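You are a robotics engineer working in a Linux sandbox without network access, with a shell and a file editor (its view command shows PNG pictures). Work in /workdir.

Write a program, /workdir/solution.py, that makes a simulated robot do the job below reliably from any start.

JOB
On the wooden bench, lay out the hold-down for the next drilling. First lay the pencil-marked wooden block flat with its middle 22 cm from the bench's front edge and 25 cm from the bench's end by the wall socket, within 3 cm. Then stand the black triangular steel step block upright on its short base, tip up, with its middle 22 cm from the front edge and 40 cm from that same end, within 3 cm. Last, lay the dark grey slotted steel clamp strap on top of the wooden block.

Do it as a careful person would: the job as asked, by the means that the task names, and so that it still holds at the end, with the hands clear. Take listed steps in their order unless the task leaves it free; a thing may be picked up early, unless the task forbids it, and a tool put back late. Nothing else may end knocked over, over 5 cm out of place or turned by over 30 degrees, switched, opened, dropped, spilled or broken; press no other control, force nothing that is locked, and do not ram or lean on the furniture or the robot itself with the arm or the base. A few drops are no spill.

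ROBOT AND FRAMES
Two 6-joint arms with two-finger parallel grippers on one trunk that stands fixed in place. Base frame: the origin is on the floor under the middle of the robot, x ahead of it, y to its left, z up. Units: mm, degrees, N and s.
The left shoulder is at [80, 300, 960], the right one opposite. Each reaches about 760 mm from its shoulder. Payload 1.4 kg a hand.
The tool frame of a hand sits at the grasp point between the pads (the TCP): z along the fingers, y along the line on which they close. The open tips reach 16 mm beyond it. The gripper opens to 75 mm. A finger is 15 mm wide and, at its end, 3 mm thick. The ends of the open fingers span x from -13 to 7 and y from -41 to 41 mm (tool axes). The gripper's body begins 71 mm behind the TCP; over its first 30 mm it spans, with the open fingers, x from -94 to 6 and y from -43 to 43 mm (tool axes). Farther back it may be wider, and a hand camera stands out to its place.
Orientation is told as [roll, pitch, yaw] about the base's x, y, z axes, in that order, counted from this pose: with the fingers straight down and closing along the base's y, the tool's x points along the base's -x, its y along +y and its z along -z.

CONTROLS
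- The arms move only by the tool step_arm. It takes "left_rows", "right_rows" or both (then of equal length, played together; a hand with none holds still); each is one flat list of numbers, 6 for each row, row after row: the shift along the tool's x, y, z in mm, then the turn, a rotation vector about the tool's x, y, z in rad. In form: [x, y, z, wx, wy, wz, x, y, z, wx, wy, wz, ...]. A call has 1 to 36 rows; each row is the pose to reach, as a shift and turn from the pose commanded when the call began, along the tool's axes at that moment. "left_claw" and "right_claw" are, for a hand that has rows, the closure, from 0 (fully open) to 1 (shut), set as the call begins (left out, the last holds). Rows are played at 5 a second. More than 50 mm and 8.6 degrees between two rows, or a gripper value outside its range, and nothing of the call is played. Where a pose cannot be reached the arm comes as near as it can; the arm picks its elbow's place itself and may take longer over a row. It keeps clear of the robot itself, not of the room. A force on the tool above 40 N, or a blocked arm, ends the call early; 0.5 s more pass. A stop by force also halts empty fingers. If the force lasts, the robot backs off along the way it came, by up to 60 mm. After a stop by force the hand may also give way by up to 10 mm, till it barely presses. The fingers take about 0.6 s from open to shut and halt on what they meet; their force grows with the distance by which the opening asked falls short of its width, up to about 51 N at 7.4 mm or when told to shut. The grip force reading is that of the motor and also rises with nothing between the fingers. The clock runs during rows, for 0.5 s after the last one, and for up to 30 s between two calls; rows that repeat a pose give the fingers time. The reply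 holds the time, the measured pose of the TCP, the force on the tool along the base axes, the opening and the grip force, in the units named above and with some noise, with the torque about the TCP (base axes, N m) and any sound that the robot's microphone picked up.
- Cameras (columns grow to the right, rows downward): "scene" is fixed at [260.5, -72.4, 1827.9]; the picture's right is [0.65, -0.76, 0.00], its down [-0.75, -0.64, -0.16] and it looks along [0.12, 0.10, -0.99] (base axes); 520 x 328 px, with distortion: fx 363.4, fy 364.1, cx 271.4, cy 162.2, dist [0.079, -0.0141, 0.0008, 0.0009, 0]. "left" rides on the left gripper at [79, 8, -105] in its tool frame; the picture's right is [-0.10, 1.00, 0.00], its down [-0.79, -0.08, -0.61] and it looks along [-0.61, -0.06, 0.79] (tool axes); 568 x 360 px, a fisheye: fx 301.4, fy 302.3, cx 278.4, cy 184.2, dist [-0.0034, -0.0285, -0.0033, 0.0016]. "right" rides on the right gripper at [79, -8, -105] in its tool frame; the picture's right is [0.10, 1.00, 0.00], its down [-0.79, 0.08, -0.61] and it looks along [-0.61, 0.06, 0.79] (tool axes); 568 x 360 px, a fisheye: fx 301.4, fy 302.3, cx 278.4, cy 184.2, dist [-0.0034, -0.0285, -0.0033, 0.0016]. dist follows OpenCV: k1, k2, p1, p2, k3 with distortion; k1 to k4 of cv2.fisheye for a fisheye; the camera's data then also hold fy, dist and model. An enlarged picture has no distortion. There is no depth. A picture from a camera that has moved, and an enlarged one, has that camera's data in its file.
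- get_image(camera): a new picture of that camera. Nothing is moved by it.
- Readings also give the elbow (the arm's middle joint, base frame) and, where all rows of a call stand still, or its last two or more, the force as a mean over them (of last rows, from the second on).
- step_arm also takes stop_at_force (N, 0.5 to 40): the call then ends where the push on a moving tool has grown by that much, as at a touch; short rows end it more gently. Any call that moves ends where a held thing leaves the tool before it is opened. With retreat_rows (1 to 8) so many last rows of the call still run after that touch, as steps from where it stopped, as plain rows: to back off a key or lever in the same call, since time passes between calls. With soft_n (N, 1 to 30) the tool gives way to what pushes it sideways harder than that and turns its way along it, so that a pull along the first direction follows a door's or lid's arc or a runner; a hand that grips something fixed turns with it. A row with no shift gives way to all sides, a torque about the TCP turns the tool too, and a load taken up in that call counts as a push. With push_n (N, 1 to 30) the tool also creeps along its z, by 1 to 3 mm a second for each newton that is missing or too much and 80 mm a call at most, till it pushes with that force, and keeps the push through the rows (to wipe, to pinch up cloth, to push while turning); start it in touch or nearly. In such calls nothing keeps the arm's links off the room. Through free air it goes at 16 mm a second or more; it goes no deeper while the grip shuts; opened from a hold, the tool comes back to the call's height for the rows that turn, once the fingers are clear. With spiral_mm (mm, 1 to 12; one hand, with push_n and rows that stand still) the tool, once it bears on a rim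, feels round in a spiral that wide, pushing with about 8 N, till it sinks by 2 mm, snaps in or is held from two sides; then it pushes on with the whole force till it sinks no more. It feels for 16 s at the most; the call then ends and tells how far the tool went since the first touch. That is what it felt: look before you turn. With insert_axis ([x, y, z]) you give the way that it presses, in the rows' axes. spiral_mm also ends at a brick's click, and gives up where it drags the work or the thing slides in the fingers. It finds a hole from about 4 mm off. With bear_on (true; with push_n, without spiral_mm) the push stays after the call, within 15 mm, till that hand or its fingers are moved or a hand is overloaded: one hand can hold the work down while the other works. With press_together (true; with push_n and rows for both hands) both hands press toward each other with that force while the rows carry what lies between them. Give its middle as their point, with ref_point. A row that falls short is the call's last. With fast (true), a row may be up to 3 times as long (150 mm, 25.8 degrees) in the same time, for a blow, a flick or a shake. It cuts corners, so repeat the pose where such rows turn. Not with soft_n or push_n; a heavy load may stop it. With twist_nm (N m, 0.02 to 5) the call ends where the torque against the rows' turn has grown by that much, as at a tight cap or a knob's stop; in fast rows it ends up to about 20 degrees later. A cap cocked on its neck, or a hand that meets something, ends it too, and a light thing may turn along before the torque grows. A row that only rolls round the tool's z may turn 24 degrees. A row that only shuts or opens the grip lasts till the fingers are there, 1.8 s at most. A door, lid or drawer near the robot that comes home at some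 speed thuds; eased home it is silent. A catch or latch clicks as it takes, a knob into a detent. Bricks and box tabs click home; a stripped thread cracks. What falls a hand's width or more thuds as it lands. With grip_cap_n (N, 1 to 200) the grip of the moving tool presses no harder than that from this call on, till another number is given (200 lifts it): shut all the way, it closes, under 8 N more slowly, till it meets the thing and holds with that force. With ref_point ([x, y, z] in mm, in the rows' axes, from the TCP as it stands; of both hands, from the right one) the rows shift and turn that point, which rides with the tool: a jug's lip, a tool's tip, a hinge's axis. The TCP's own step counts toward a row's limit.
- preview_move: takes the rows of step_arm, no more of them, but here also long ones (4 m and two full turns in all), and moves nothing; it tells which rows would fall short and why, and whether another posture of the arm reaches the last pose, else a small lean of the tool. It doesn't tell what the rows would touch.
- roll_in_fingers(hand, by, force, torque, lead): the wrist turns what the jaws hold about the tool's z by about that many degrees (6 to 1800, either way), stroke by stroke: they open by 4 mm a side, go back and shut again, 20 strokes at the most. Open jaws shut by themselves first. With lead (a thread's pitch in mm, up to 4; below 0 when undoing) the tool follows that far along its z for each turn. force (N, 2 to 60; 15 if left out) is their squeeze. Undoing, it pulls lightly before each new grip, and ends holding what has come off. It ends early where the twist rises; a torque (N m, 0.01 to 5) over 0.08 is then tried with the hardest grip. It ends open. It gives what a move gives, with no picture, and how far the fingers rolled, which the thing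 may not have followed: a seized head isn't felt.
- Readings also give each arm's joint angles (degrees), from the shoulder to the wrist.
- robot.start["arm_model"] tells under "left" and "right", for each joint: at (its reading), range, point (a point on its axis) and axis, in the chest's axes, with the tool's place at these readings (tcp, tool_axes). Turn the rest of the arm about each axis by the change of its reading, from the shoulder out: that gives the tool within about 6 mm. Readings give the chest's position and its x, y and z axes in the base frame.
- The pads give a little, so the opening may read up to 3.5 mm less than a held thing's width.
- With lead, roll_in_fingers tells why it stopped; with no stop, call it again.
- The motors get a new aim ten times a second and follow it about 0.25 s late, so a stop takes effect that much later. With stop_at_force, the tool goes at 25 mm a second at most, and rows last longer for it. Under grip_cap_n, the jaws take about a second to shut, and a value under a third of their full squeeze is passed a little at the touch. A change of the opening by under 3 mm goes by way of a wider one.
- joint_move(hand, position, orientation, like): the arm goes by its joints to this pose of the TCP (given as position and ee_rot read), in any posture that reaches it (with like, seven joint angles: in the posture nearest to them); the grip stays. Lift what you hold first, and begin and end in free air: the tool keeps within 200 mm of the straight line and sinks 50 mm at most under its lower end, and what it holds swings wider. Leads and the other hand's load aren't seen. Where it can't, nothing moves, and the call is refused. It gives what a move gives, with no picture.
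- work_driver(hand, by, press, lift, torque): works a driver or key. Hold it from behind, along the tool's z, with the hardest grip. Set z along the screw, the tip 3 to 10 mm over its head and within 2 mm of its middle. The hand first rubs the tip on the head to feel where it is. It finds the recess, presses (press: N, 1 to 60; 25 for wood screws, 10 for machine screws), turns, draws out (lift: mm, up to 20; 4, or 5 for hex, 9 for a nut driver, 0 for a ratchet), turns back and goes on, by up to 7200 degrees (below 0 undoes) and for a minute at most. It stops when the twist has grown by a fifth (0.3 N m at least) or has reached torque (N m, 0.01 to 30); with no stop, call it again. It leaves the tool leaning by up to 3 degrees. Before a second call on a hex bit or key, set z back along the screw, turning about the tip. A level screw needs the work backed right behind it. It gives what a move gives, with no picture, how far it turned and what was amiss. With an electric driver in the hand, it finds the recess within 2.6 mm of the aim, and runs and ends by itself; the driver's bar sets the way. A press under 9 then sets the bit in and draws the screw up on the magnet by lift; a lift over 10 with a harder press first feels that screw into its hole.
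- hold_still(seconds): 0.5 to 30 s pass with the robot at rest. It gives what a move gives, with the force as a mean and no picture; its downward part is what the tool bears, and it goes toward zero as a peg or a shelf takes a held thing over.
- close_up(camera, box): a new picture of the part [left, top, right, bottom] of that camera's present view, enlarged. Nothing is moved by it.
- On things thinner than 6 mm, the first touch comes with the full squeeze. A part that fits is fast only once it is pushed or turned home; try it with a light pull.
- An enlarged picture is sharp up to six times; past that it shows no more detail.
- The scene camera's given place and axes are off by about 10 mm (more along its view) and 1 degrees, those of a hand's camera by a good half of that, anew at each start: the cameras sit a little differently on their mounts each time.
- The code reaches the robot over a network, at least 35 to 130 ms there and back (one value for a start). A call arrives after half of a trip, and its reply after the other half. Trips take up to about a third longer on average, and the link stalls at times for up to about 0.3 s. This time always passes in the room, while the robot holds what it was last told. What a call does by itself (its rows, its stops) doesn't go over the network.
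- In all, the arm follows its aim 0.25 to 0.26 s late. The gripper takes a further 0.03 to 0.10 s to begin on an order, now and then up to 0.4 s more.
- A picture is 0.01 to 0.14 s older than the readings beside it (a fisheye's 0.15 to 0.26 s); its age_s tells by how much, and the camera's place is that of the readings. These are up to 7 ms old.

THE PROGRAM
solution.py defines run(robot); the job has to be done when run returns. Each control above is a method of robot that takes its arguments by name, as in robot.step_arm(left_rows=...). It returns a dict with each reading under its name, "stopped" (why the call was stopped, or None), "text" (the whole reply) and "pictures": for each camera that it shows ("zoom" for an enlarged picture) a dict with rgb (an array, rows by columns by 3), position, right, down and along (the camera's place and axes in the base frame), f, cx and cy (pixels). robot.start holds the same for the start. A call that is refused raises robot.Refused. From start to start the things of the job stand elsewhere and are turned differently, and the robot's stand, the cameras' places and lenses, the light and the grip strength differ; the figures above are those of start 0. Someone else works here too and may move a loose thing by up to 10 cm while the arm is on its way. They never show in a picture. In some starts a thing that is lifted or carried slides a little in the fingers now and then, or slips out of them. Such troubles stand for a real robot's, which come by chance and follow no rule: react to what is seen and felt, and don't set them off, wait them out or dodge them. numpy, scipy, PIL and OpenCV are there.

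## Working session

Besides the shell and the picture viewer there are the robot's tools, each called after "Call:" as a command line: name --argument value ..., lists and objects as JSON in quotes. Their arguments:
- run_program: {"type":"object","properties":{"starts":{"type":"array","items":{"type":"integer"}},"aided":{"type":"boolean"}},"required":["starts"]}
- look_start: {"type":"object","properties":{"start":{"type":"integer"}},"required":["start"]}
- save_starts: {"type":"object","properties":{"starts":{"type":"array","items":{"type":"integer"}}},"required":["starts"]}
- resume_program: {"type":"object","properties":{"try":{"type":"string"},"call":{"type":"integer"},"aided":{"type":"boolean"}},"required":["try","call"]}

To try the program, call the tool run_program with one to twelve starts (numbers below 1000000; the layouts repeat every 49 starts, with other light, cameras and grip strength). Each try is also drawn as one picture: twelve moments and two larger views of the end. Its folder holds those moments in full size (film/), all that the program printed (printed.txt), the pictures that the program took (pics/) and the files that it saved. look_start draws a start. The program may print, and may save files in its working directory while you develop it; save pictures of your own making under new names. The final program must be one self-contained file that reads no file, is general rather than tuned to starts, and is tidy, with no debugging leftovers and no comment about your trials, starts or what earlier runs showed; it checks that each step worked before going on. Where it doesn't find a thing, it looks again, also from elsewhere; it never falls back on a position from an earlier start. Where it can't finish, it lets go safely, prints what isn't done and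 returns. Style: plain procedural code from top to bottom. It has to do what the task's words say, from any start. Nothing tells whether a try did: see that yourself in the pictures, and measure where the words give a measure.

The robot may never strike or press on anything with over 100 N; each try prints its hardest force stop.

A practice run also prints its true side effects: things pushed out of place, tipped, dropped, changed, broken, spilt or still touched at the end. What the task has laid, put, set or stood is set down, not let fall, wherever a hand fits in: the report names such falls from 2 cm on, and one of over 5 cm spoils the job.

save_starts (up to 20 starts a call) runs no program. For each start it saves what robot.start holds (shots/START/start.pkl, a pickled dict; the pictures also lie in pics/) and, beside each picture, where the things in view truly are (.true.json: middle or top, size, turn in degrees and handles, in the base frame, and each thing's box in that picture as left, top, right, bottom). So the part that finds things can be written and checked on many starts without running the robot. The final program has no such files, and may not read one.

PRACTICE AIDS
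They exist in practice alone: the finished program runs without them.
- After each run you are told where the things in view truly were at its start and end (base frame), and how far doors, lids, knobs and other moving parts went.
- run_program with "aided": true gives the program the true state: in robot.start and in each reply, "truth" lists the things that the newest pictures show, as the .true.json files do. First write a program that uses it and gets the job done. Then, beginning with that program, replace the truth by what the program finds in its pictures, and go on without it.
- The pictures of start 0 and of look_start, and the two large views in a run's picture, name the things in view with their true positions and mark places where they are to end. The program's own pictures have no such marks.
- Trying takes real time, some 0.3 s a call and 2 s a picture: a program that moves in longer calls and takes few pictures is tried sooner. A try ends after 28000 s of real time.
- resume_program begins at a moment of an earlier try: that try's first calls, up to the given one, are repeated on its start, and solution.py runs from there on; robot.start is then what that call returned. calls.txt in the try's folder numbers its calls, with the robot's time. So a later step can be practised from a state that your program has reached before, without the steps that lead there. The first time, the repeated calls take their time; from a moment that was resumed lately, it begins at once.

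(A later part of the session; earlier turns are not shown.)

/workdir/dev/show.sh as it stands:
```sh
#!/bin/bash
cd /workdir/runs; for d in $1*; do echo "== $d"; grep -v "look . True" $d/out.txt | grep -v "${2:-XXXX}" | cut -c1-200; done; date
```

```bash
cd /workdir/dev; ./show.sh 020 "took\|down w\|bench \[" | sed 's/PLACES.*//; s/\.0\([],]\)/\1/g' | grep -v "^#[0-9]* $" | cut -c1-110
```

```text
== 020_start0
#24 MOVE left wood 220,250 z0 y5 r0 c1 t40  h20 0s
#31 pre 0.14 [ 0.7 -0.8  0.5]
Trouble: the wooden block is no longer where it was
#31 WITHDRAW
#42 MOVE left wood 220,250 z0 y5 r0 c1 t40  h20 0s
#49 pre 0.20 [5.  0.6 0.1]
Trouble: the wooden block is no longer where it was
#49 WITHDRAW
#60 MOVE left wood 220,250 z0 y5 r0 c1 t40  h20 0s
#67 pre 0.24 [ 4.6 -0.1 -0. ]
Trouble: the wooden block is no longer where it was
#67 WITHDRAW
#78 MOVE left wood 220,250 z0 y5 r0 c1 t40  h20 0s
#85 pre 0.22 [4.9 0.8 0.3]
Trouble: the wooden block is no longer where it was
#85 WITHDRAW
#96 MOVE left wood 220,250 z0 y5 r0 c1 t40  h20 0s
#103 pre 0.23 [4.5 0.2 0.3]
Trouble: the wooden block is no longer where it was
#103 WITHDRAW
#114 MOVE left wood 220,250 z0 y5 r0 c1 t40  h20 0s
#121 pre 0.22 [5.  0.6 0.1]
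Trouble: the wooden block is no longer where it was
#121 WITHDRAW
#132 MOVE left wood 220,250 z0 y5 r0 c1 t40  h20 0s
#139 pre 0.24 [5.2 0.2 0.5]
Trouble: the wooden block is no longer where it was
#139 WITHDRAW
#150 MOVE left wood 220,250 z0 y5 r0 c1 t40  h20 0s
#157 pre 0.23 [5.  0.1 0.3]
Trouble: the wooden block is no longer where it was
#157 WITHDRAW
#168 MOVE left wood 220,250 z0 y5 r0 c1 t40  h20 0s
#175 pre 0.21 [2.4 1.2 0.2]
Trouble: the wooden block is no longer where it was
#175 WITHDRAW
#186 MOVE left wood 220,250 z0 y5 r0 c1 t40  h20 0s
#193 pre 0.23 [4.9 0.4 0.1]
Trouble: the wooden block is no longer where it was
#193 WITHDRAW
#204 MOVE left wood 220,250 z0 y5 r0 c1 t40  h20 0s
#211 pre 0.22 [4.5 0.1 0. ]
Trouble: the wooden block is no longer where it was
#211 WITHDRAW
#222 MOVE left wood 220,250 z0 y5 r0 c1 t40  h20 0s
#229 pre 0.22 [5.  0.  0.2]
Trouble: the wooden block is no longer where it was
#229 WITHDRAW
Not done: ['wooden block', 'step block', 'clamp strap']
== 020_start1
#22 MOVE left wood 220,250 z0 y6 r0 c1 t45  h20 0s
#29 pre -0.02 [-3.3  0.6  0. ]
Trouble: the wooden block is no longer where it was
#29 WITHDRAW
#40 MOVE left wood 220,250 z0 y6 r0 c1 t45  h20 0s
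#47 pre 0.01 [-3.6  1.5  0.2]
Trouble: the wooden block is no longer where it was
#47 WITHDRAW
#58 MOVE left wood 220,250 z0 y6 r0 c1 t45  h20 0s
#65 pre 0.00 [-4.2  1.  -0.2]
Trouble: the wooden block is no longer where it was
#65 WITHDRAW
#76 MOVE left wood 220,250 z0 y6 r0 c1 t45  h20 0s
#83 pre 0.01 [-3.6  1.6  0.4]
Trouble: the wooden block is no longer where it was
#83 WITHDRAW
#94 MOVE left wood 220,250 z0 y6 r0 c1 t45  h20 0s
#101 pre 0.01 [-2.4  0.4  0.3]
Trouble: the wooden block is no longer where it was
#101 WITHDRAW
#112 MOVE left wood 220,250 z0 y6 r0 c1 t45  h20 0s
#119 pre 0.00 [-2.7  1.  -0.1]
Trouble: the wooden block is no longer where it was
#119 WITHDRAW
#130 MOVE left wood 220,250 z0 y6 r0 c1 t45  h20 0s
#137 pre 0.00 [-3.6  2.2  0.6]
Trouble: the wooden block is no longer where it was
#137 WITHDRAW
#148 MOVE left wood 220,250 z0 y6 r0 c1 t45  h20 0s
#155 pre 0.02 [-2.   0.2 -0. ]
Trouble: the wooden block is no longer where it was
#155 WITHDRAW
#166 MOVE left wood 220,250 z0 y6 r0 c1 t45  h20 0s
#173 pre 0.00 [-2.1  1.6 -0. ]
Trouble: the wooden block is no longer where it was
#173 WITHDRAW
#184 MOVE left wood 220,250 z0 y6 r0 c1 t45  h20 0s
#191 pre 0.01 [-3.3  1.   0.1]
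Trouble: the wooden block is no longer where it was
#191 WITHDRAW
#202 MOVE left wood 220,250 z0 y6 r0 c1 t45  h20 0s
#209 pre 0.01 [-3.   0.7  0.1]
Trouble: the wooden block is no longer where it was
#209 WITHDRAW
#220 MOVE left wood 220,250 z0 y6 r0 c1 t45  h20 0s
#227 pre 0.02 [-2.6  2.1  0.3]
Trouble: the wooden block is no longer where it was
#227 WITHDRAW
Not done: ['wooden block', 'step block', 'clamp strap']
== 020_start11
#24 MOVE left wood 220,250 z0 y19 r0 c0 t30  h20 1s
#31 pre 0.35 [ 1.  -1.  -1.5]
#40 over w 48.8 [0.1 0.  5.5] T[523, 97, 910] y20.0 t1 [900, 921]
#52 PINCH right c0.1 0s
#59 pre 1.00 [ 0.6  2.6 -0.5]
#65 over w 19.5 [-1.5 -2.2 -7.8] T[492, -53, 941] y-134.0 t38 [900, 983]
#79 PINCH right c0.0 0s
#86 pre 1.00 [-0.5  0.9 -0.5]
Trouble: stopped in row 14 (right hand): the held thing left the tool; the commanded pose is now the measured 
#90 WITHDRAW
#90 over w 8.6 [0. 0. 0.] T[507, -34, 913] y37.0 t90 [900, 925]
#110 PINCH right c0.0 0s
#117 pre 1.00 [ 3.   0.  -0.4]
#123 over w 19.9 [4.1 1.5 6.4] T[534, -15, 943] y-147.0 t2 [900, 986]
#135 MOVE left step 220,400 z0 y61 r2 c2 t50  h20 0s
#144 pre 0.90 [-0.9 -2.4 -3.6]
#156 over w 25.4 [ 0.6 -0.8 -1.9] T[630, -10, 942] y-117.0 t1 [900, 984]
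#169 MOVE right strp 219,250 z18 y-162 r0 c1 t45  h38 0s
#176 pre 0.99 [ 0.6  1.4 -0. ]
#190 over w 26.5 [3.9 3.5 4. ] T[526, 100, 929] y110.0 t0 [918, 939]
Not done: []
== 020_start15
#25 MOVE left wood 220,250 z0 y6 r0 c0 t40  h20 0s
#32 pre 0.06 [ 2.7  3.5 -0.7]
Trouble: the wooden block is no longer where it was
#32 WITHDRAW
#45 MOVE left wood 220,250 z0 y6 r0 c0 t40  h20 0s
#52 pre 0.11 [ 5.4  1.9 -0.1]
Trouble: the wooden block is no longer where it was
#52 WITHDRAW
#65 MOVE left wood 220,250 z0 y6 r0 c0 t40  h20 0s
#72 pre 0.11 [ 5.1  2.  -0.1]
Trouble: the wooden block is no longer where it was
#72 WITHDRAW
#85 MOVE left wood 220,250 z0 y6 r0 c0 t40  h20 0s
#92 pre 0.08 [5.8 0.9 0.1]
Trouble: the wooden block is no longer where it was
#92 WITHDRAW
#105 MOVE left wood 220,250 z0 y6 r0 c0 t40  h20 0s
#112 pre 0.11 [ 5.1  1.8 -0.1]
Trouble: the wooden block is no longer where it was
#112 WITHDRAW
#125 MOVE left wood 220,250 z0 y6 r0 c0 t40  h20 0s
#132 pre 0.09 [ 5.   1.6 -0.1]
Trouble: the wooden block is no longer where it was
#132 WITHDRAW
#145 MOVE left wood 220,250 z0 y6 r0 c0 t40  h20 0s
#152 pre 0.09 [ 4.7  1.7 -0.3]
Trouble: the wooden block is no longer where it was
#152 WITHDRAW
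#165 MOVE left wood 220,250 z0 y6 r0 c0 t40  h20 0s
#172 pre 0.08 [ 6.   1.2 -0. ]
Trouble: the wooden block is no longer where it was
#172 WITHDRAW
#185 MOVE left wood 220,250 z0 y6 r0 c0 t40  h20 0s
#192 pre 0.08 [5.4 1.2 0.3]
Trouble: the wooden block is no longer where it was
#192 WITHDRAW
#205 MOVE left wood 220,250 z0 y6 r0 c0 t40  h20 0s
#212 pre 0.09 [ 5.2  1.2 -0. ]
Trouble: the wooden block is no longer where it was
#212 WITHDRAW
#225 MOVE left wood 220,250 z0 y6 r0 c0 t40  h20 0s
#232 pre 0.08 [ 5.5  1.2 -0.2]
Trouble: the wooden block is no longer where it was
#232 WITHDRAW
#245 MOVE left wood 220,250 z0 y6 r0 c0 t40  h20 0s
#252 pre 0.08 [5.2 1.1 0.3]
Trouble: the wooden block is no longer where it was
#252 WITHDRAW
Not done: ['wooden block', 'step block', 'clamp strap']
== 020_start25
#24 MOVE left wood 220,250 z0 y5 r0 c2 t45  h20 0s
#31 pre 0.14 [2.9 1.8 0.3]
Trouble: the wooden block is no longer where it was
#31 WITHDRAW
#44 MOVE left wood 220,250 z0 y5 r0 c2 t45  h20 0s
#51 pre 0.15 [2.7 1.7 0.3]
Trouble: the wooden block is no longer where it was
#51 WITHDRAW
#64 MOVE left wood 220,250 z0 y5 r0 c2 t45  h20 0s
#71 pre 0.14 [3.2 1.7 0.2]
Trouble: the wooden block is no longer where it was
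#71 WITHDRAW
#84 MOVE left wood 220,250 z0 y5 r0 c2 t45  h20 0s
#91 pre 0.14 [3.2 1.8 0.3]
Trouble: the wooden block is no longer where it was
#91 WITHDRAW
#104 MOVE left wood 220,250 z0 y5 r0 c2 t45  h20 0s
#111 pre 0.14 [3.1 1.5 0.3]
Trouble: the wooden block is no longer where it was
#111 WITHDRAW
#124 MOVE left wood 220,250 z0 y5 r0 c2 t45  h20 0s
#131 pre 0.14 [3.3 1.8 0.6]
Trouble: the wooden block is no longer where it was
#131 WITHDRAW
#144 MOVE left wood 220,250 z0 y5 r0 c2 t45  h20 0s
#151 pre 0.15 [2.5 1.6 0.3]
Trouble: the wooden block is no longer where it was
#151 WITHDRAW
#164 MOVE left wood 220,250 z0 y5 r0 c2 t45  h20 0s
#171 pre 0.13 [3.3 1.9 0.2]
Trouble: the wooden block is no longer where it was
#171 WITHDRAW
#184 MOVE left wood 220,250 z0 y5 r0 c2 t45  h20 0s
#191 pre 0.13 [3.  1.6 0.4]
Trouble: the wooden block is no longer where it was
#191 WITHDRAW
#204 MOVE left wood 220,250 z0 y5 r0 c2 t45  h20 0s
#211 pre 0.13 [2.6 1.9 0.2]
Trouble: the wooden block is no longer where it was
#211 WITHDRAW
#224 MOVE left wood 220,250 z0 y5 r0 c2 t45  h20 0s
#231 pre 0.14 [2.8 1.8 0.2]
Trouble: the wooden block is no longer where it was
#231 WITHDRAW
#244 MOVE left wood 220,250 z0 y5 r0 c2 t45  h20 0s
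#251 pre 0.15 [2.5 1.6 0.3]
Trouble: the wooden block is no longer where it was
#251 WITHDRAW
Not done: ['wooden block', 'step block', 'clamp strap']
== 020_start3
#25 MOVE left wood 220,250 z0 y-0 r0 c1 t45  h20 0s
#32 pre 0.08 [ 6.2  0.1 -0.3]
Trouble: the wooden block is no longer where it was
#32 WITHDRAW
#46 MOVE left wood 220,250 z0 y-0 r0 c1 t45  h20 0s
#53 pre 0.05 [ 1.7  0.8 -0.5]
Trouble: the wooden block is no longer where it was
#53 WITHDRAW
#67 MOVE left wood 220,250 z0 y-0 r0 c1 t45  h20 0s
#75 pre 0.02 [ 2.4  0.8 -0. ]
Trouble: the wooden block is no longer where it was
#75 WITHDRAW
#89 MOVE left wood 220,250 z0 y-0 r0 c1 t45  h20 0s
#96 pre 0.01 [3.2 0.6 0.2]
Trouble: the wooden block is no longer where it was
#96 WITHDRAW
#110 MOVE left wood 220,250 z0 y-0 r0 c1 t45  h20 0s
#119 pre 0.06 [ 5.7 -0.5 -0.3]
Trouble: the wooden block is no longer where it was
#119 WITHDRAW
#133 MOVE left wood 220,250 z0 y-0 r0 c1 t45  h20 0s
#142 pre 0.06 [6.8 0.3 0.1]
Trouble: the wooden block is no longer where it was
#142 WITHDRAW
#156 MOVE left wood 220,250 z0 y-0 r0 c1 t45  h20 0s
#163 pre 0.03 [ 2.5  1.1 -0.6]
Trouble: the wooden block is no longer where it was
#163 WITHDRAW
#177 MOVE left wood 220,250 z0 y-0 r0 c1 t45  h20 0s
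#184 pre 0.07 [6.6 0.4 0.1]
Trouble: the wooden block is no longer where it was
#184 WITHDRAW
#198 MOVE left wood 220,250 z0 y-0 r0 c1 t45  h20 0s
#205 pre 0.01 [2.5 0.7 0.2]
Trouble: the wooden block is no longer where it was
#205 WITHDRAW
#219 MOVE left wood 220,250 z0 y-0 r0 c1 t45  h20 0s
#226 pre 0.08 [ 7.   0.6 -0.2]
Trouble: the wooden block is no longer where it was
#226 WITHDRAW
#240 MOVE left wood 220,250 z0 y-0 r0 c1 t45  h20 0s
#247 pre 0.07 [5.6 0.6 0.3]
Trouble: the wooden block is no longer where it was
#247 WITHDRAW
#261 MOVE left wood 220,250 z0 y-0 r0 c1 t45  h20 0s
#268 pre 0.04 [ 2.1  1.  -0.3]
Trouble: the wooden block is no longer where it was
#268 WITHDRAW
Not done: ['wooden block', 'step block', 'clamp strap']
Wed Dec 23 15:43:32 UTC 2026
```

```bash
cd /workdir/dev; ls; wc -l parts/*.py tail.py; cat mk.sh show.sh; cat parts/10_base.py parts/15_arm.py parts/20_cam.py
```

```text
__pycache__
build.py
dv.py
exp1.py
kin.py
mk.sh
mock0.py
mv.py
parts
reg.pkl
reg.py
reg2.py
shape.py
show.sh
sol.py
t_bench.py
t_corr.py
t_find.py
t_fing.py
t_fing2.py
t_log.py
t_mount.py
t_plan.py
t_reg.py
t_sag.py
t_scale.py
t_v.py
tail.py
tools_show.py
vis.py
   79 parts/10_base.py
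   78 parts/15_arm.py
   95 parts/20_cam.py
   81 parts/25_bench.py
  191 parts/30_things.py
  115 parts/35_hand_cam.py
  156 parts/40_move.py
  199 parts/50_look.py
  307 parts/60_plan.py
  187 parts/70_job.py
   60 tail.py
 1548 total
#!/bin/bash
cd /workdir/dev; python build.py
if [ "$1" = final ]; then cp sol.py ../solution.py; else cat sol.py tail.py > ../solution.py; fi
python -c "import runpy;runpy.run_path('/workdir/solution.py')" && python -m pyflakes sol.py 2>/dev/null; wc -l sol.py
#!/bin/bash
cd /workdir/runs; for d in $1*; do echo "== $d"; grep -v "look . True" $d/out.txt | grep -v "${2:-XXXX}" | cut -c1-200; done; date
"""Lay out the hold-down on the bench: wooden block, step block, clamp strap.

All places are kept in the frame of a top view of the bench that is made with the scene
camera. Things are found by fitting their edges to pictures. A hand's true pose is found by
matching the wood grain in its camera's picture to the top view. Units: mm, degrees, N.
Poses are 4 x 4 matrices.
"""
from types import SimpleNamespace

import cv2
import numpy as np
from scipy.ndimage import map_coordinates
from scipy.optimize import least_squares, minimize
from scipy.spatial import ConvexHull
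from scipy.spatial.transform import Rotation

TOP = 900.0                                      # height of the bench top
WOOD, STEP, STRAP = "wooden block", "step block", "clamp strap"
GOALS = {WOOD: (220, 250), STEP: (220, 400)}     # from the front edge, from the socket's end
SIDE = {"left": 1.0, "right": -1.0}


class Trouble(Exception):
    """A step did not work and has to be tried again."""


# ---------------------------------------------------------------- poses

def turn(axis, degrees):
    """The turn about axis 'x', 'y' or 'z'; a stack of them for an array of angles."""
    angle = np.radians(degrees)
    i, j = {"x": (1, 2), "y": (2, 0), "z": (0, 1)}[axis]
    pose = np.zeros(np.shape(angle) + (4, 4)) + np.eye(4)
    pose[..., i, i] = pose[..., j, j] = np.cos(angle)
    pose[..., j, i], pose[..., i, j] = np.sin(angle), -np.sin(angle)
    return pose


def shift(x, y, z):
    xyz = np.stack(np.broadcast_arrays(x, y, z), -1)
    pose = np.zeros(xyz.shape[:-1] + (4, 4)) + np.eye(4)
    pose[..., :3, 3] = xyz
    return pose


def apply(pose, points):
    return points @ np.swapaxes(pose[..., :3, :3], -1, -2) + pose[..., None, :3, 3]


def nudged(pose, change):
    """The pose shifted by change[:3] and turned on the spot by change[3:], in fixed axes."""
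    new = pose.copy()
    new[:3, 3] += change[:3]
    new[:3, :3] = Rotation.from_rotvec(change[3:], degrees=True).as_matrix() @ pose[:3, :3]
    return new


def difference(pose, origin):
    """The change that nudges origin into pose."""
    spin = Rotation.from_matrix(pose[:3, :3] @ origin[:3, :3].T).as_rotvec(degrees=True)
    return np.r_[pose[:3, 3] - origin[:3, 3], spin]


def unit(vectors):
    return vectors / (np.linalg.norm(vectors, axis=-1, keepdims=True) + 1e-9)


def heading(vector):
    return np.degrees(np.arctan2(vector[..., 1], vector[..., 0]))


def wrapped(degrees):
    return (degrees + 180) % 360 - 180


inverse = np.linalg.inv
length = np.linalg.norm


# ---------------------------------------------------------------- the arm's geometry

# Joints: turn, shoulder, elbow bend, wrist pitch, wrist yaw, roll.
LOWEST_JOINTS = np.array([-140, -80, 0, -74, -88, -118])
HIGHEST_JOINTS = np.array([140, 118, 161, 101.7, 88, 118])
UPPER_ARM, FOREARM, WRIST, WRIST_TO_TCP = 264.0, 252.2, 74.0, (44.0, 0.0, 166.3)
OPEN = 75.0
STIFFNESS = np.array([80, 80, 80, 10, 10, 10]) * 1e3      # N mm a radian
STICKING = np.array([0.15, 0.4, 0.4, 0.4, 0.3, 0.2])      # how far friction holds a joint back


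def shoulder(side):
    return np.array([60.0, 300.0 * SIDE[side], 960.0])


def tool_at(side, joints):
    q = np.moveaxis(joints, -1, 0)
    return (shift(*shoulder(side)) @ turn("z", q[0]) @ shift(20, 0, 0) @ turn("y", q[1])
            @ shift(0, 0, UPPER_ARM) @ turn("y", q[2]) @ shift(0, 0, FOREARM) @ turn("y", q[3])
            @ shift(0, 0, WRIST) @ turn("x", -q[4]) @ turn("z", q[5]) @ shift(*WRIST_TO_TCP))


def joints_for(side, tool):
    """The joint angles for tool poses. Out of reach, the elbow's bend is 0."""
    x, y, z, place = np.moveaxis(tool[..., :3, :], -1, 0)
    wrist = place - WRIST_TO_TCP[0] * x - WRIST_TO_TCP[2] * z - shoulder(side)
    out = unit(wrist * (1, 1, 0))
    pitch = np.arctan2((z * out).sum(-1), z[..., 2]) % (2 * np.pi)
    yaw = np.arcsin(np.clip(np.cross(out, z)[..., 2], -1, 1))
    ahead = length(wrist[..., :2], axis=-1) - 20 - WRIST * np.sin(pitch)
    above = wrist[..., 2] - WRIST * np.cos(pitch)
    bend = np.arccos(np.clip((ahead ** 2 + above ** 2 - UPPER_ARM ** 2 - FOREARM ** 2)
                             / (2 * UPPER_ARM * FOREARM), -1, 1))
    lean = np.arctan2(ahead, above) - np.arctan2(FOREARM * np.sin(bend),
                                                 UPPER_ARM + FOREARM * np.cos(bend))
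    unrolled = np.cos(pitch)[..., None] * out - np.sin(pitch)[..., None] * (0, 0, 1)
    roll = np.arctan2(-(y * unrolled).sum(-1), (x * unrolled).sum(-1))
    return np.degrees(np.stack([np.arctan2(out[..., 1], out[..., 0]), lean, bend,
                                pitch - lean - bend, yaw, roll], -1))


def joint_room(joints):
    """Degrees to the nearest limit; an elbow that is nearly straight counts as at its limit."""
    room = np.minimum(joints - LOWEST_JOINTS, HIGHEST_JOINTS - joints)
    room[..., 2] = np.minimum(room[..., 2], (joints[..., 2] - 14) / 2.5)
    return room.min(-1)


def levers(side, joints, point):
    """How far a point of the tool rises (mm a radian) as each joint turns."""
    moved = tool_at(side, joints[..., None, :] + np.vstack([np.zeros(6), 0.01 * np.eye(6)]))
    heights = moved[..., 2, :] @ np.r_[point, 1]
    return (heights[..., 1:] - heights[..., :1]) / np.radians(0.01)


def aimed(place, azimuth, tilt):
    """The tool pointing down and, by the tilt, toward the azimuth, with its camera underneath."""
    return shift(*place) @ turn("z", azimuth) @ turn("y", 180 - np.asarray(tilt))


def finger_points(opening):
    """Points on the finger on the tool's +y side."""
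    return np.array([(x, opening / 2 + y, z)
                     for z, thick in ((16, 3), (4, 5), (-10, 7), (-27, 14), (-45, 23), (-62, 24))
                     for x in np.linspace(6.5, -4 - 0.73 * (16 - z), 2 + (16 - z) // 30)
                     for y in (0, thick)])


def hand_points(opening=OPEN):
    """Points on the fingers, the gripper's body and the camera (tool frame)."""
    finger = finger_points(opening)
    body = [(x, y, z) for x in (6, -44, -94) for y in (-43, -14, 14, 43) for z in (-71, -105, -140)]
    ball = [20 * np.array((np.cos(a), y, np.sin(a))) for a in np.arange(0, 6.2, np.pi / 6)
            for y in (-1, 0, 1)]
    return np.vstack([finger, finger * (1, -1, 1), body, np.add(ball, (79, 0, -105)),
                      [(25, 0, -110), (45, 0, -110)]])


# ---------------------------------------------------------------- cameras

MAP_CORNER, MAP_SHAPE = np.array([140.0, -540.0]), (760, 1020)      # the top view, 1 mm a pixel


def as_view(picture):
    """A picture of the robot, with its camera's place and axes as a pose."""
    u, _, v = np.linalg.svd(np.stack([picture[k] for k in ("right", "down", "along")], 1))
    pose = shift(*picture["position"])
    pose[:3, :3] = u @ v
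    return dict(picture, pose=pose, rgb=np.asarray(picture["rgb"], np.float32))


def project(view, points):
    """Pixels (column, row) of points."""
    x, y, z = np.moveaxis((points - view["pose"][:3, 3]) @ view["pose"][:3, :3], -1, 0)
    k = view.get("dist")
    if view.get("model") == "fisheye":
        radius = np.hypot(x, y) + 1e-9
        angle = np.minimum(np.arctan2(radius, z), 1.35)
        scale = angle * np.polyval([k[3], k[2], k[1], k[0], 1], angle ** 2) / radius
        x, y = x * scale, y * scale
    else:
        x, y = x / np.maximum(z, 1), y / np.maximum(z, 1)
        if k is not None:
            r2 = np.minimum(x * x + y * y, 3)
            scale = np.polyval([k[4], k[1], k[0], 1], r2)
            x, y = (x * scale + 2 * k[2] * x * y + k[3] * (r2 + 2 * x * x),
                    y * scale + 2 * k[3] * x * y + k[2] * (r2 + 2 * y * y))
    return np.stack([view["f"] * x + view["cx"], view.get("fy", view["f"]) * y + view["cy"]], -1)


def border_distance(view, pixels):
    """How far pixels lie inside the picture (below 0: outside)."""
    size = np.array(view["rgb"].shape[1::-1]) - 1
    return np.minimum(pixels, size - pixels).min(-1)


def plane_grid(corner, shape, spacing=1.0, height=TOP):
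    x, y = np.meshgrid(*(corner[i] + spacing * np.arange(shape[i]) for i in (0, 1)), indexing="ij")
    return np.stack([x, y, np.full_like(x, height)], -1)


def onto_plane(eye, points, height=TOP):
    """Where the lines from the eye through the points meet a level plane (x, y)."""
    rays = points - eye
    return eye[:2] + rays[..., :2] * (height - eye[2]) / np.minimum(rays[..., 2:], -1e-3)


def resample(image, pixels):
    pixels = pixels.astype(np.float32)
    return cv2.remap(image, pixels[..., 0], pixels[..., 1], cv2.INTER_LINEAR,
                     borderMode=cv2.BORDER_REPLICATE)


def blur(image, sigma):
    return cv2.GaussianBlur(np.asarray(image, np.float32), (0, 0), sigma)


def top_view(views):
    """Pictures from one place, joined into one that looks straight down from there."""
    grid = plane_grid(MAP_CORNER, MAP_SHAPE)
    total, weights = np.zeros(MAP_SHAPE + (3,), np.float32), np.zeros(MAP_SHAPE, np.float32)
    for view in views:
        pixels = project(view, grid)
        weight = np.clip(border_distance(view, pixels) - 2, 0, 30).astype(np.float32)
        total += resample(view["rgb"], pixels) * weight[..., None]
        weights += weight
    eye = views[0]["pose"][:3, 3]
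    return {"rgb": total / np.maximum(weights, 1e-6)[..., None], "seen": weights > 3,
            "pose": shift(*eye) @ turn("z", 90) @ turn("x", 180), "f": eye[2] - TOP,
            "cx": eye[1] - MAP_CORNER[1], "cy": eye[0] - MAP_CORNER[0]}


def brightness(rgb):
    return np.log(rgb @ np.float32([0.5, 0.3, 0.2]) + 10)


def warmth(rgb):
    return np.log((rgb[..., 0] + 4) / (rgb[..., 2] + 4))


def woodiness(rgb):
    """The bench is both brighter and warmer than the floor, the steel and the hands."""
    return brightness(rgb) + 3 * warmth(rgb)


def shows(view, pixels, margin):
    """Which of the pixels hold a part of the picture."""
    inside = border_distance(view, pixels) > margin
    if "seen" in view:
        inside &= map_coordinates(view["seen"], np.moveaxis(pixels, -1, 0)[::-1], order=0)
    return inside
```

```bash
cd /workdir/dev; cat parts/25_bench.py parts/30_things.py
```

```text
# ---------------------------------------------------------------- the bench

# The bench is a pose whose origin is its front corner by the wall socket, the left one as seen
# from the front; x runs into the bench, and y along the front edge, away from the bench.
WORK_DEPTH = 360                                 # how far into the bench things are looked for


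def on_bench(bench, points):
    """The distances of points from the front edge and from the socket's end."""
    offset = np.asarray(points)[..., :2] - bench[:2, 3]
    return offset @ bench[:2, 0], -offset @ bench[:2, 1]


def bench_point(bench, depth, along):
    return (bench @ shift(depth, -along, 0))[..., :2, 3]


def bench_middle(top):
    """A point well inside the bench top, and the heading across its grain, away from the robot."""
    score = np.where(top["seen"], blur(brightness(top["rgb"]) + warmth(top["rgb"]), 6), -1)
    inner = cv2.erode(score, np.ones((31, 31)))
    wood = inner > np.percentile(inner[top["seen"]], 75)
    light = blur(np.log(top["rgb"][..., 2] + 10), 1.5)
    wide = inner > np.median(inner[wood]) - 0.2
    slope = (np.gradient(light, axis=0) + 1j * np.gradient(light, axis=1))[wide]
    capped = slope / np.maximum(abs(slope), np.percentile(abs(slope), 90) + 1e-6)
    return (np.median(np.argwhere(wood), 0) + MAP_CORNER,
            np.degrees(np.angle((capped ** 2).sum())) / 2)


def find_rim(view, inside, outward, reach, sideways, shortest, beyond):
    """The first long, straight rim of the bench top on the way from a point inside toward the
    heading outward; what lies the given distance beyond it must not be bench either.

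    Gives a point on the rim and the heading across it, or None.
    """
    smooth = blur(view["rgb"], 1)
    images = brightness(smooth), 2 * warmth(smooth)
    out, side = np.meshgrid(np.arange(float(reach)), np.arange(*sideways, 4.0), indexing="ij")
    angles, lengths, sharpness, middles = outward + np.arange(-4.5, 4.6, 0.25), [], [], []
    for angle in angles:
        points = apply(shift(*inside, TOP) @ turn("z", angle), np.stack([out, side, 0 * out], -1))
        pixels = project(view, points)
        seen = shows(view, pixels, 3)
        strips = np.array([resample(image, pixels) for image in images])
        near, far = ((strips[:, :-beyond] - strips[:, gap:reach - beyond + gap]).max(0)
                     for gap in (4, beyond))
        on_rim = (near > 0.08) & (far > 0.08) & seen[:-beyond] & seen[beyond:]
        lengths.append(4 * on_rim.sum(1))
        sharpness.append((np.minimum(near, 0.6) * on_rim).sum(1))
        middles.append((side[0] * on_rim).sum(1) / np.maximum(on_rim.sum(1), 1))
    long_enough = np.array(lengths) >= max(shortest, 0.65 * np.max(lengths))
    if not long_enough.any():
        return None
    first = np.flatnonzero(long_enough.any(0))[0]
    sharpness = (np.array(sharpness) * long_enough)[:, :first + 14]
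    best, row = np.unravel_index(sharpness.argmax(), sharpness.shape)
    frame = shift(*inside, TOP) @ turn("z", angles[best])
    return (frame @ (row + 2, middles[best][row], 0, 1))[:2], angles[best]


def find_front(top):
    """The front rim, as the pose of a bench whose end is not known yet."""
    middle, inward = bench_middle(top)
    start = middle + 60 * turn("z", inward)[:2, 0]
    rim = find_rim(top, start, inward + 180, 520, (-450, 450), 280, 5)
    if rim is None:
        raise Trouble("the bench's front edge is not to be seen")
    return shift(*rim[0], TOP) @ turn("z", rim[1] + 180)


def find_corner(view, front, start, reach):
    """The bench's pose, if its end shows within reach from the start along the front rim."""
    rim = find_rim(view, bench_point(front, 0, start), heading(front[:3, 1]), reach,
                   (-400, -10), 150, 45)
    if rim is None:
        return None
    normal = turn("z", rim[1])[:2, 0]
    return front @ shift(0, normal @ (rim[0] - front[:2, 3]) / (normal @ front[:2, 1]), 0)


# ---------------------------------------------------------------- finding the things

def solid(points, mass, weight, rests, pencil=(), slot=()):
    """A convex thing: corners about its middle, centre of mass, weight, the ways in which it
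    can rest (the usual one first), and the lines on its face."""
    hull = ConvexHull(np.array(points, float))
    edges = [(hull.points[np.intersect1d(hull.simplices[i], hull.simplices[j])],
              hull.equations[[i, j], :3])
             for i, beside in enumerate(hull.neighbors) for j in beside
             if i < j and hull.equations[i, :3] @ hull.equations[j, :3] < 0.9999]
    outline = np.vstack([np.linspace(*ends, int(length(ends[1] - ends[0]) / 12) + 2)
                         for ends, _ in edges])
    return SimpleNamespace(corners=hull.points, faces=np.unique(hull.equations.round(4), axis=0),
                           edges=edges, outline=outline, mass=np.array(mass, float),
                           weight=weight, rests=rests, pencil=pencil, slot=slot)


FLAT, FLIPPED, ON_EDGE, ON_OTHER_EDGE = (turn("x", angle) for angle in (0, 180, 90, -90))
UPRIGHT, ON_SLOPE = turn("y", -90), turn("x", -90) @ turn("z", 30)
SHAPES = {
    WOOD: solid([(x, y, z) for x in (-75, 75) for y in (-25, 25) for z in (-9, 9)],
                (0, 0, 0), 0.7, [FLAT, FLIPPED],
                pencil=[(-42, 2.4, 44, -1.6), (-36, -11, -36, 13), (0, -12, 0, 12),
                        (36, -13, 36, 11), (10, 8.5, 25, -11), (9.5, -10.5, 27, 7.5)]),
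    STEP: solid([(x, y, z) for x, y in ((-42, -28), (42, -28), (42, -19.5), (-42, 29))
                 for z in (-12.5, 12.5)],
                (-10, -8.5, 0), 5.3, [FLAT, FLIPPED, UPRIGHT, ON_EDGE, ON_SLOPE]),
    STRAP: solid([(x, side * y, z) for side in (-1, 1) for x, y, z in (
                     (-72, 13.5, 10), (-72, 13.5, 5), (-60, 13.5, -10), (52, 13.5, -10),
                     (72, 6, -10), (72, 6, 0), (52, 13.5, 8), (46, 13.5, 10))],
                 (-5, 0, 0), 3.9, [FLAT, FLIPPED, ON_EDGE, ON_OTHER_EDGE],
                 slot=[(-35, 3), (-29, 7), (36, 7), (42, 3), (42, -3), (36, -7), (-29, -7),
                       (-35, -3)]),
}


def resting(name, rest, x, y, yaw, floor=TOP):
    """The pose of a thing that rests in the given way with its middle over x, y."""
    height = floor - apply(rest, SHAPES[name].corners)[:, 2].min()
    return shift(x, y, height) @ turn("z", yaw) @ rest


def visible_edges(name, pose, eye):
    """The edges that show from the eye, in the thing's own frame.

    Each is (start, end, a direction to its darker side or None for a dark line, weight).
    """
    shape, eye = SHAPES[name], apply(inverse(pose), eye[None])[0]
    edges = []
    for (start, end), normals in shape.edges:
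        facing = normals @ (eye - start) > 0
        if name == WOOD:
            if (facing & (normals @ pose[2, :3] > 0.7)).any():
                edges.append((start, end, normals[np.argmin(normals @ pose[2, :3])], 1.0))
        elif facing[0] != facing[1]:
            edges.append((start, end, shape.mass - start, 1.0))
    z = shape.corners[:, 2].max() * np.sign(eye[2])
    if abs(eye[1]) < 0.55 * abs(eye[2]) and abs(eye[0]) < 2 * abs(eye[2]):
        for a, b in zip(shape.slot, shape.slot[1:] + shape.slot[:1]):
            start, end = np.r_[a, z], np.r_[b, z]
            into_metal = np.cross((0, 0, 1), end - start)
            if into_metal @ (eye - start) > 0:
                edges.append((start, end, into_metal, 0.7))
    if eye[2] > z > 0:
        edges += [(np.r_[x0, y0, z], np.r_[x1, y1, z], None, 0.7) for x0, y0, x1, y1 in shape.pencil]
    return edges


def probes(name, pose, eye, reach, spacing):
    """Pairs of points astride the thing's edges, a dark and a bright one, in its own frame."""
    own_eye = apply(inverse(pose), eye[None])[0]
    dark, bright, weights = [], [], []
    for start, end, darker, weight in visible_edges(name, pose, eye):
        ray = unit(start - own_eye)
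        span = length(np.cross(end - start, ray))
        count = int(span / spacing) + 1
        points = start + (end - start) * ((np.arange(count) + 0.5) / count)[:, None]
        across = unit(np.cross(end - start, ray)) * reach
        if darker is None:
            pairs = [(points, points + 1.5 * across), (points, points - 1.5 * across)]
        else:
            across *= np.sign(across @ darker)
            pairs = [(points + across, points - across)]
        for darker_points, brighter_points in pairs:
            dark.append(darker_points)
            bright.append(brighter_points)
            weights.append(np.full(count, weight * span / count))
    return np.vstack(dark), np.vstack(bright), np.concatenate(weights)


def contrast_image(view, name, sigma):
    """The picture in grey, scaled so that a clear edge of the thing is a step of 1.

    Steel is darker and less warm than the bench; the block's top is brighter than its rim.
    """
    rgb = blur(view["rgb"], max(sigma, 0.6))
    return brightness(rgb) / 0.1 if name == WOOD else woodiness(rgb) / 0.25


def edge_match(view, light, pose, pairs):
    """How well the picture shows the thing's edges at the pose (up to 1), and what share of
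    them lies in the picture."""
    dark, bright, weights = pairs
    pixels = project(view, apply(pose, np.vstack([dark, bright])))
    values = map_coordinates(light, pixels.T[::-1], order=1, mode="nearest").reshape(2, -1)
    usable = weights * shows(view, pixels, 0).reshape(2, -1).all(0)
    contrast = np.tanh(values[1] - values[0])
    return usable @ contrast / max(usable.sum(), 0.5 * weights.sum()), usable.sum() / weights.sum()


def fit_pose(view, name, pose_of, start, steps):
    """Fit the numbers that pose_of turns into a pose; gives the match and that pose."""
    eye, values = view["pose"][:3, 3], np.array(start, float)
    pixel = length(pose_of(values)[:3, 3] - eye) / view["f"]
    for reach in (3.0, 1.3):
        reach = max(reach, 1.2 * pixel)
        light = contrast_image(view, name, 0.4 * reach / pixel)
        pairs = probes(name, pose_of(values), eye, reach, 3)
        simplex = values + np.vstack([np.zeros(len(steps)), np.diag(steps)]) * reach / 3
        best = minimize(lambda v: -edge_match(view, light, pose_of(v), pairs)[0], values,
                        method="Nelder-Mead",
                        options={"initial_simplex": simplex, "xatol": 0.05, "fatol": 1e-3})
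        values = best.x
    return -best.fun, pose_of(values)


def fit_resting(view, name, pose):
    """Fit place and turn of a thing that rests at about the pose."""
    return fit_pose(view, name, lambda v: nudged(pose, np.r_[v[:2], 0, 0, 0, v[2]]),
                    np.zeros(3), (3, 3, 3))


def scan(view, bench, name, rest, middle, half, floor, spacing):
    """Match the thing at every turn and place within half (x, y) of the middle.

    Gives the best poses, each at a place of its own.
    """
    eye, level = view["pose"][:3, 3], resting(name, rest, 0, 0, 0, floor)[2, 3]
    inner, margin = (np.asarray(half) / spacing).astype(int), int(130 / spacing)
    grid = plane_grid(middle - (inner + margin) * spacing, 2 * (inner + margin) + 1, spacing, level)
    pixel = length(np.r_[middle, level] - eye) / view["f"]
    light = resample(contrast_image(view, name, 0.5 * spacing / pixel), project(view, grid))
    rows, columns = 2 * inner + 1
    best, best_yaw = np.full((rows, columns), -1.0), np.zeros((rows, columns))
    for yaw in range(0, 360, 4):
        pose = resting(name, rest, *middle, yaw, floor)
        dark, bright, weights = probes(name, pose, eye, 1.4 * spacing, 10)
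        cells = [np.clip(np.rint((onto_plane(eye, apply(pose, points), level) - middle) / spacing)
                         + margin, 0, 2 * margin).astype(int) for points in (dark, bright)]
        total = np.zeros((rows, columns), np.float32)
        for (i, j), (k, m), weight in zip(*cells, np.float32(weights / weights.sum())):
            total += weight * np.clip(light[k:k + rows, m:m + columns]
                                      - light[i:i + rows, j:j + columns], -1, 1)
        best_yaw[total > best] = yaw
        best = np.maximum(best, total)
    depth, _ = on_bench(bench, grid[margin:-margin, margin:-margin])
    peaks = np.argwhere((best == cv2.dilate(best, np.ones((int(30 / spacing),) * 2)))
                        & (depth > -10) & (depth < WORK_DEPTH))
    peaks = sorted(peaks, key=lambda peak: -best[tuple(peak)])[:5]
    return [resting(name, rest, *(middle + (peak - inner) * spacing), best_yaw[tuple(peak)], floor)
            for peak in peaks]


def mass_point(name, pose):
    return apply(pose, SHAPES[name].mass[None])[..., 0, :]


def underside(name, pose):
    return apply(pose, SHAPES[name].corners)[..., 2].min(-1)


def room_on_wood(wood, strap):
    """How far the strap's centre of mass lies inside the rim of the block's top."""
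    x, y, _ = apply(inverse(wood), mass_point(STRAP, strap)[None])[0]
    return min(75 - abs(x), 25 - abs(y))


def gap(points, places):
    """The least distance from each set of points to the things (below 0: inside one)."""
    least = np.full(points.shape[:-2], np.inf)
    for name, pose in places.items():
        faces = (SHAPES[name].faces @ inverse(pose)).astype(np.float32)
        distance = points.astype(np.float32) @ faces[:, :3].T + faces[:, 3]
        least = np.minimum(least, distance.max(-1).min(-1))
    return least


def all_but(places, *names):
    return {name: pose for name, pose in places.items() if name not in names}
```

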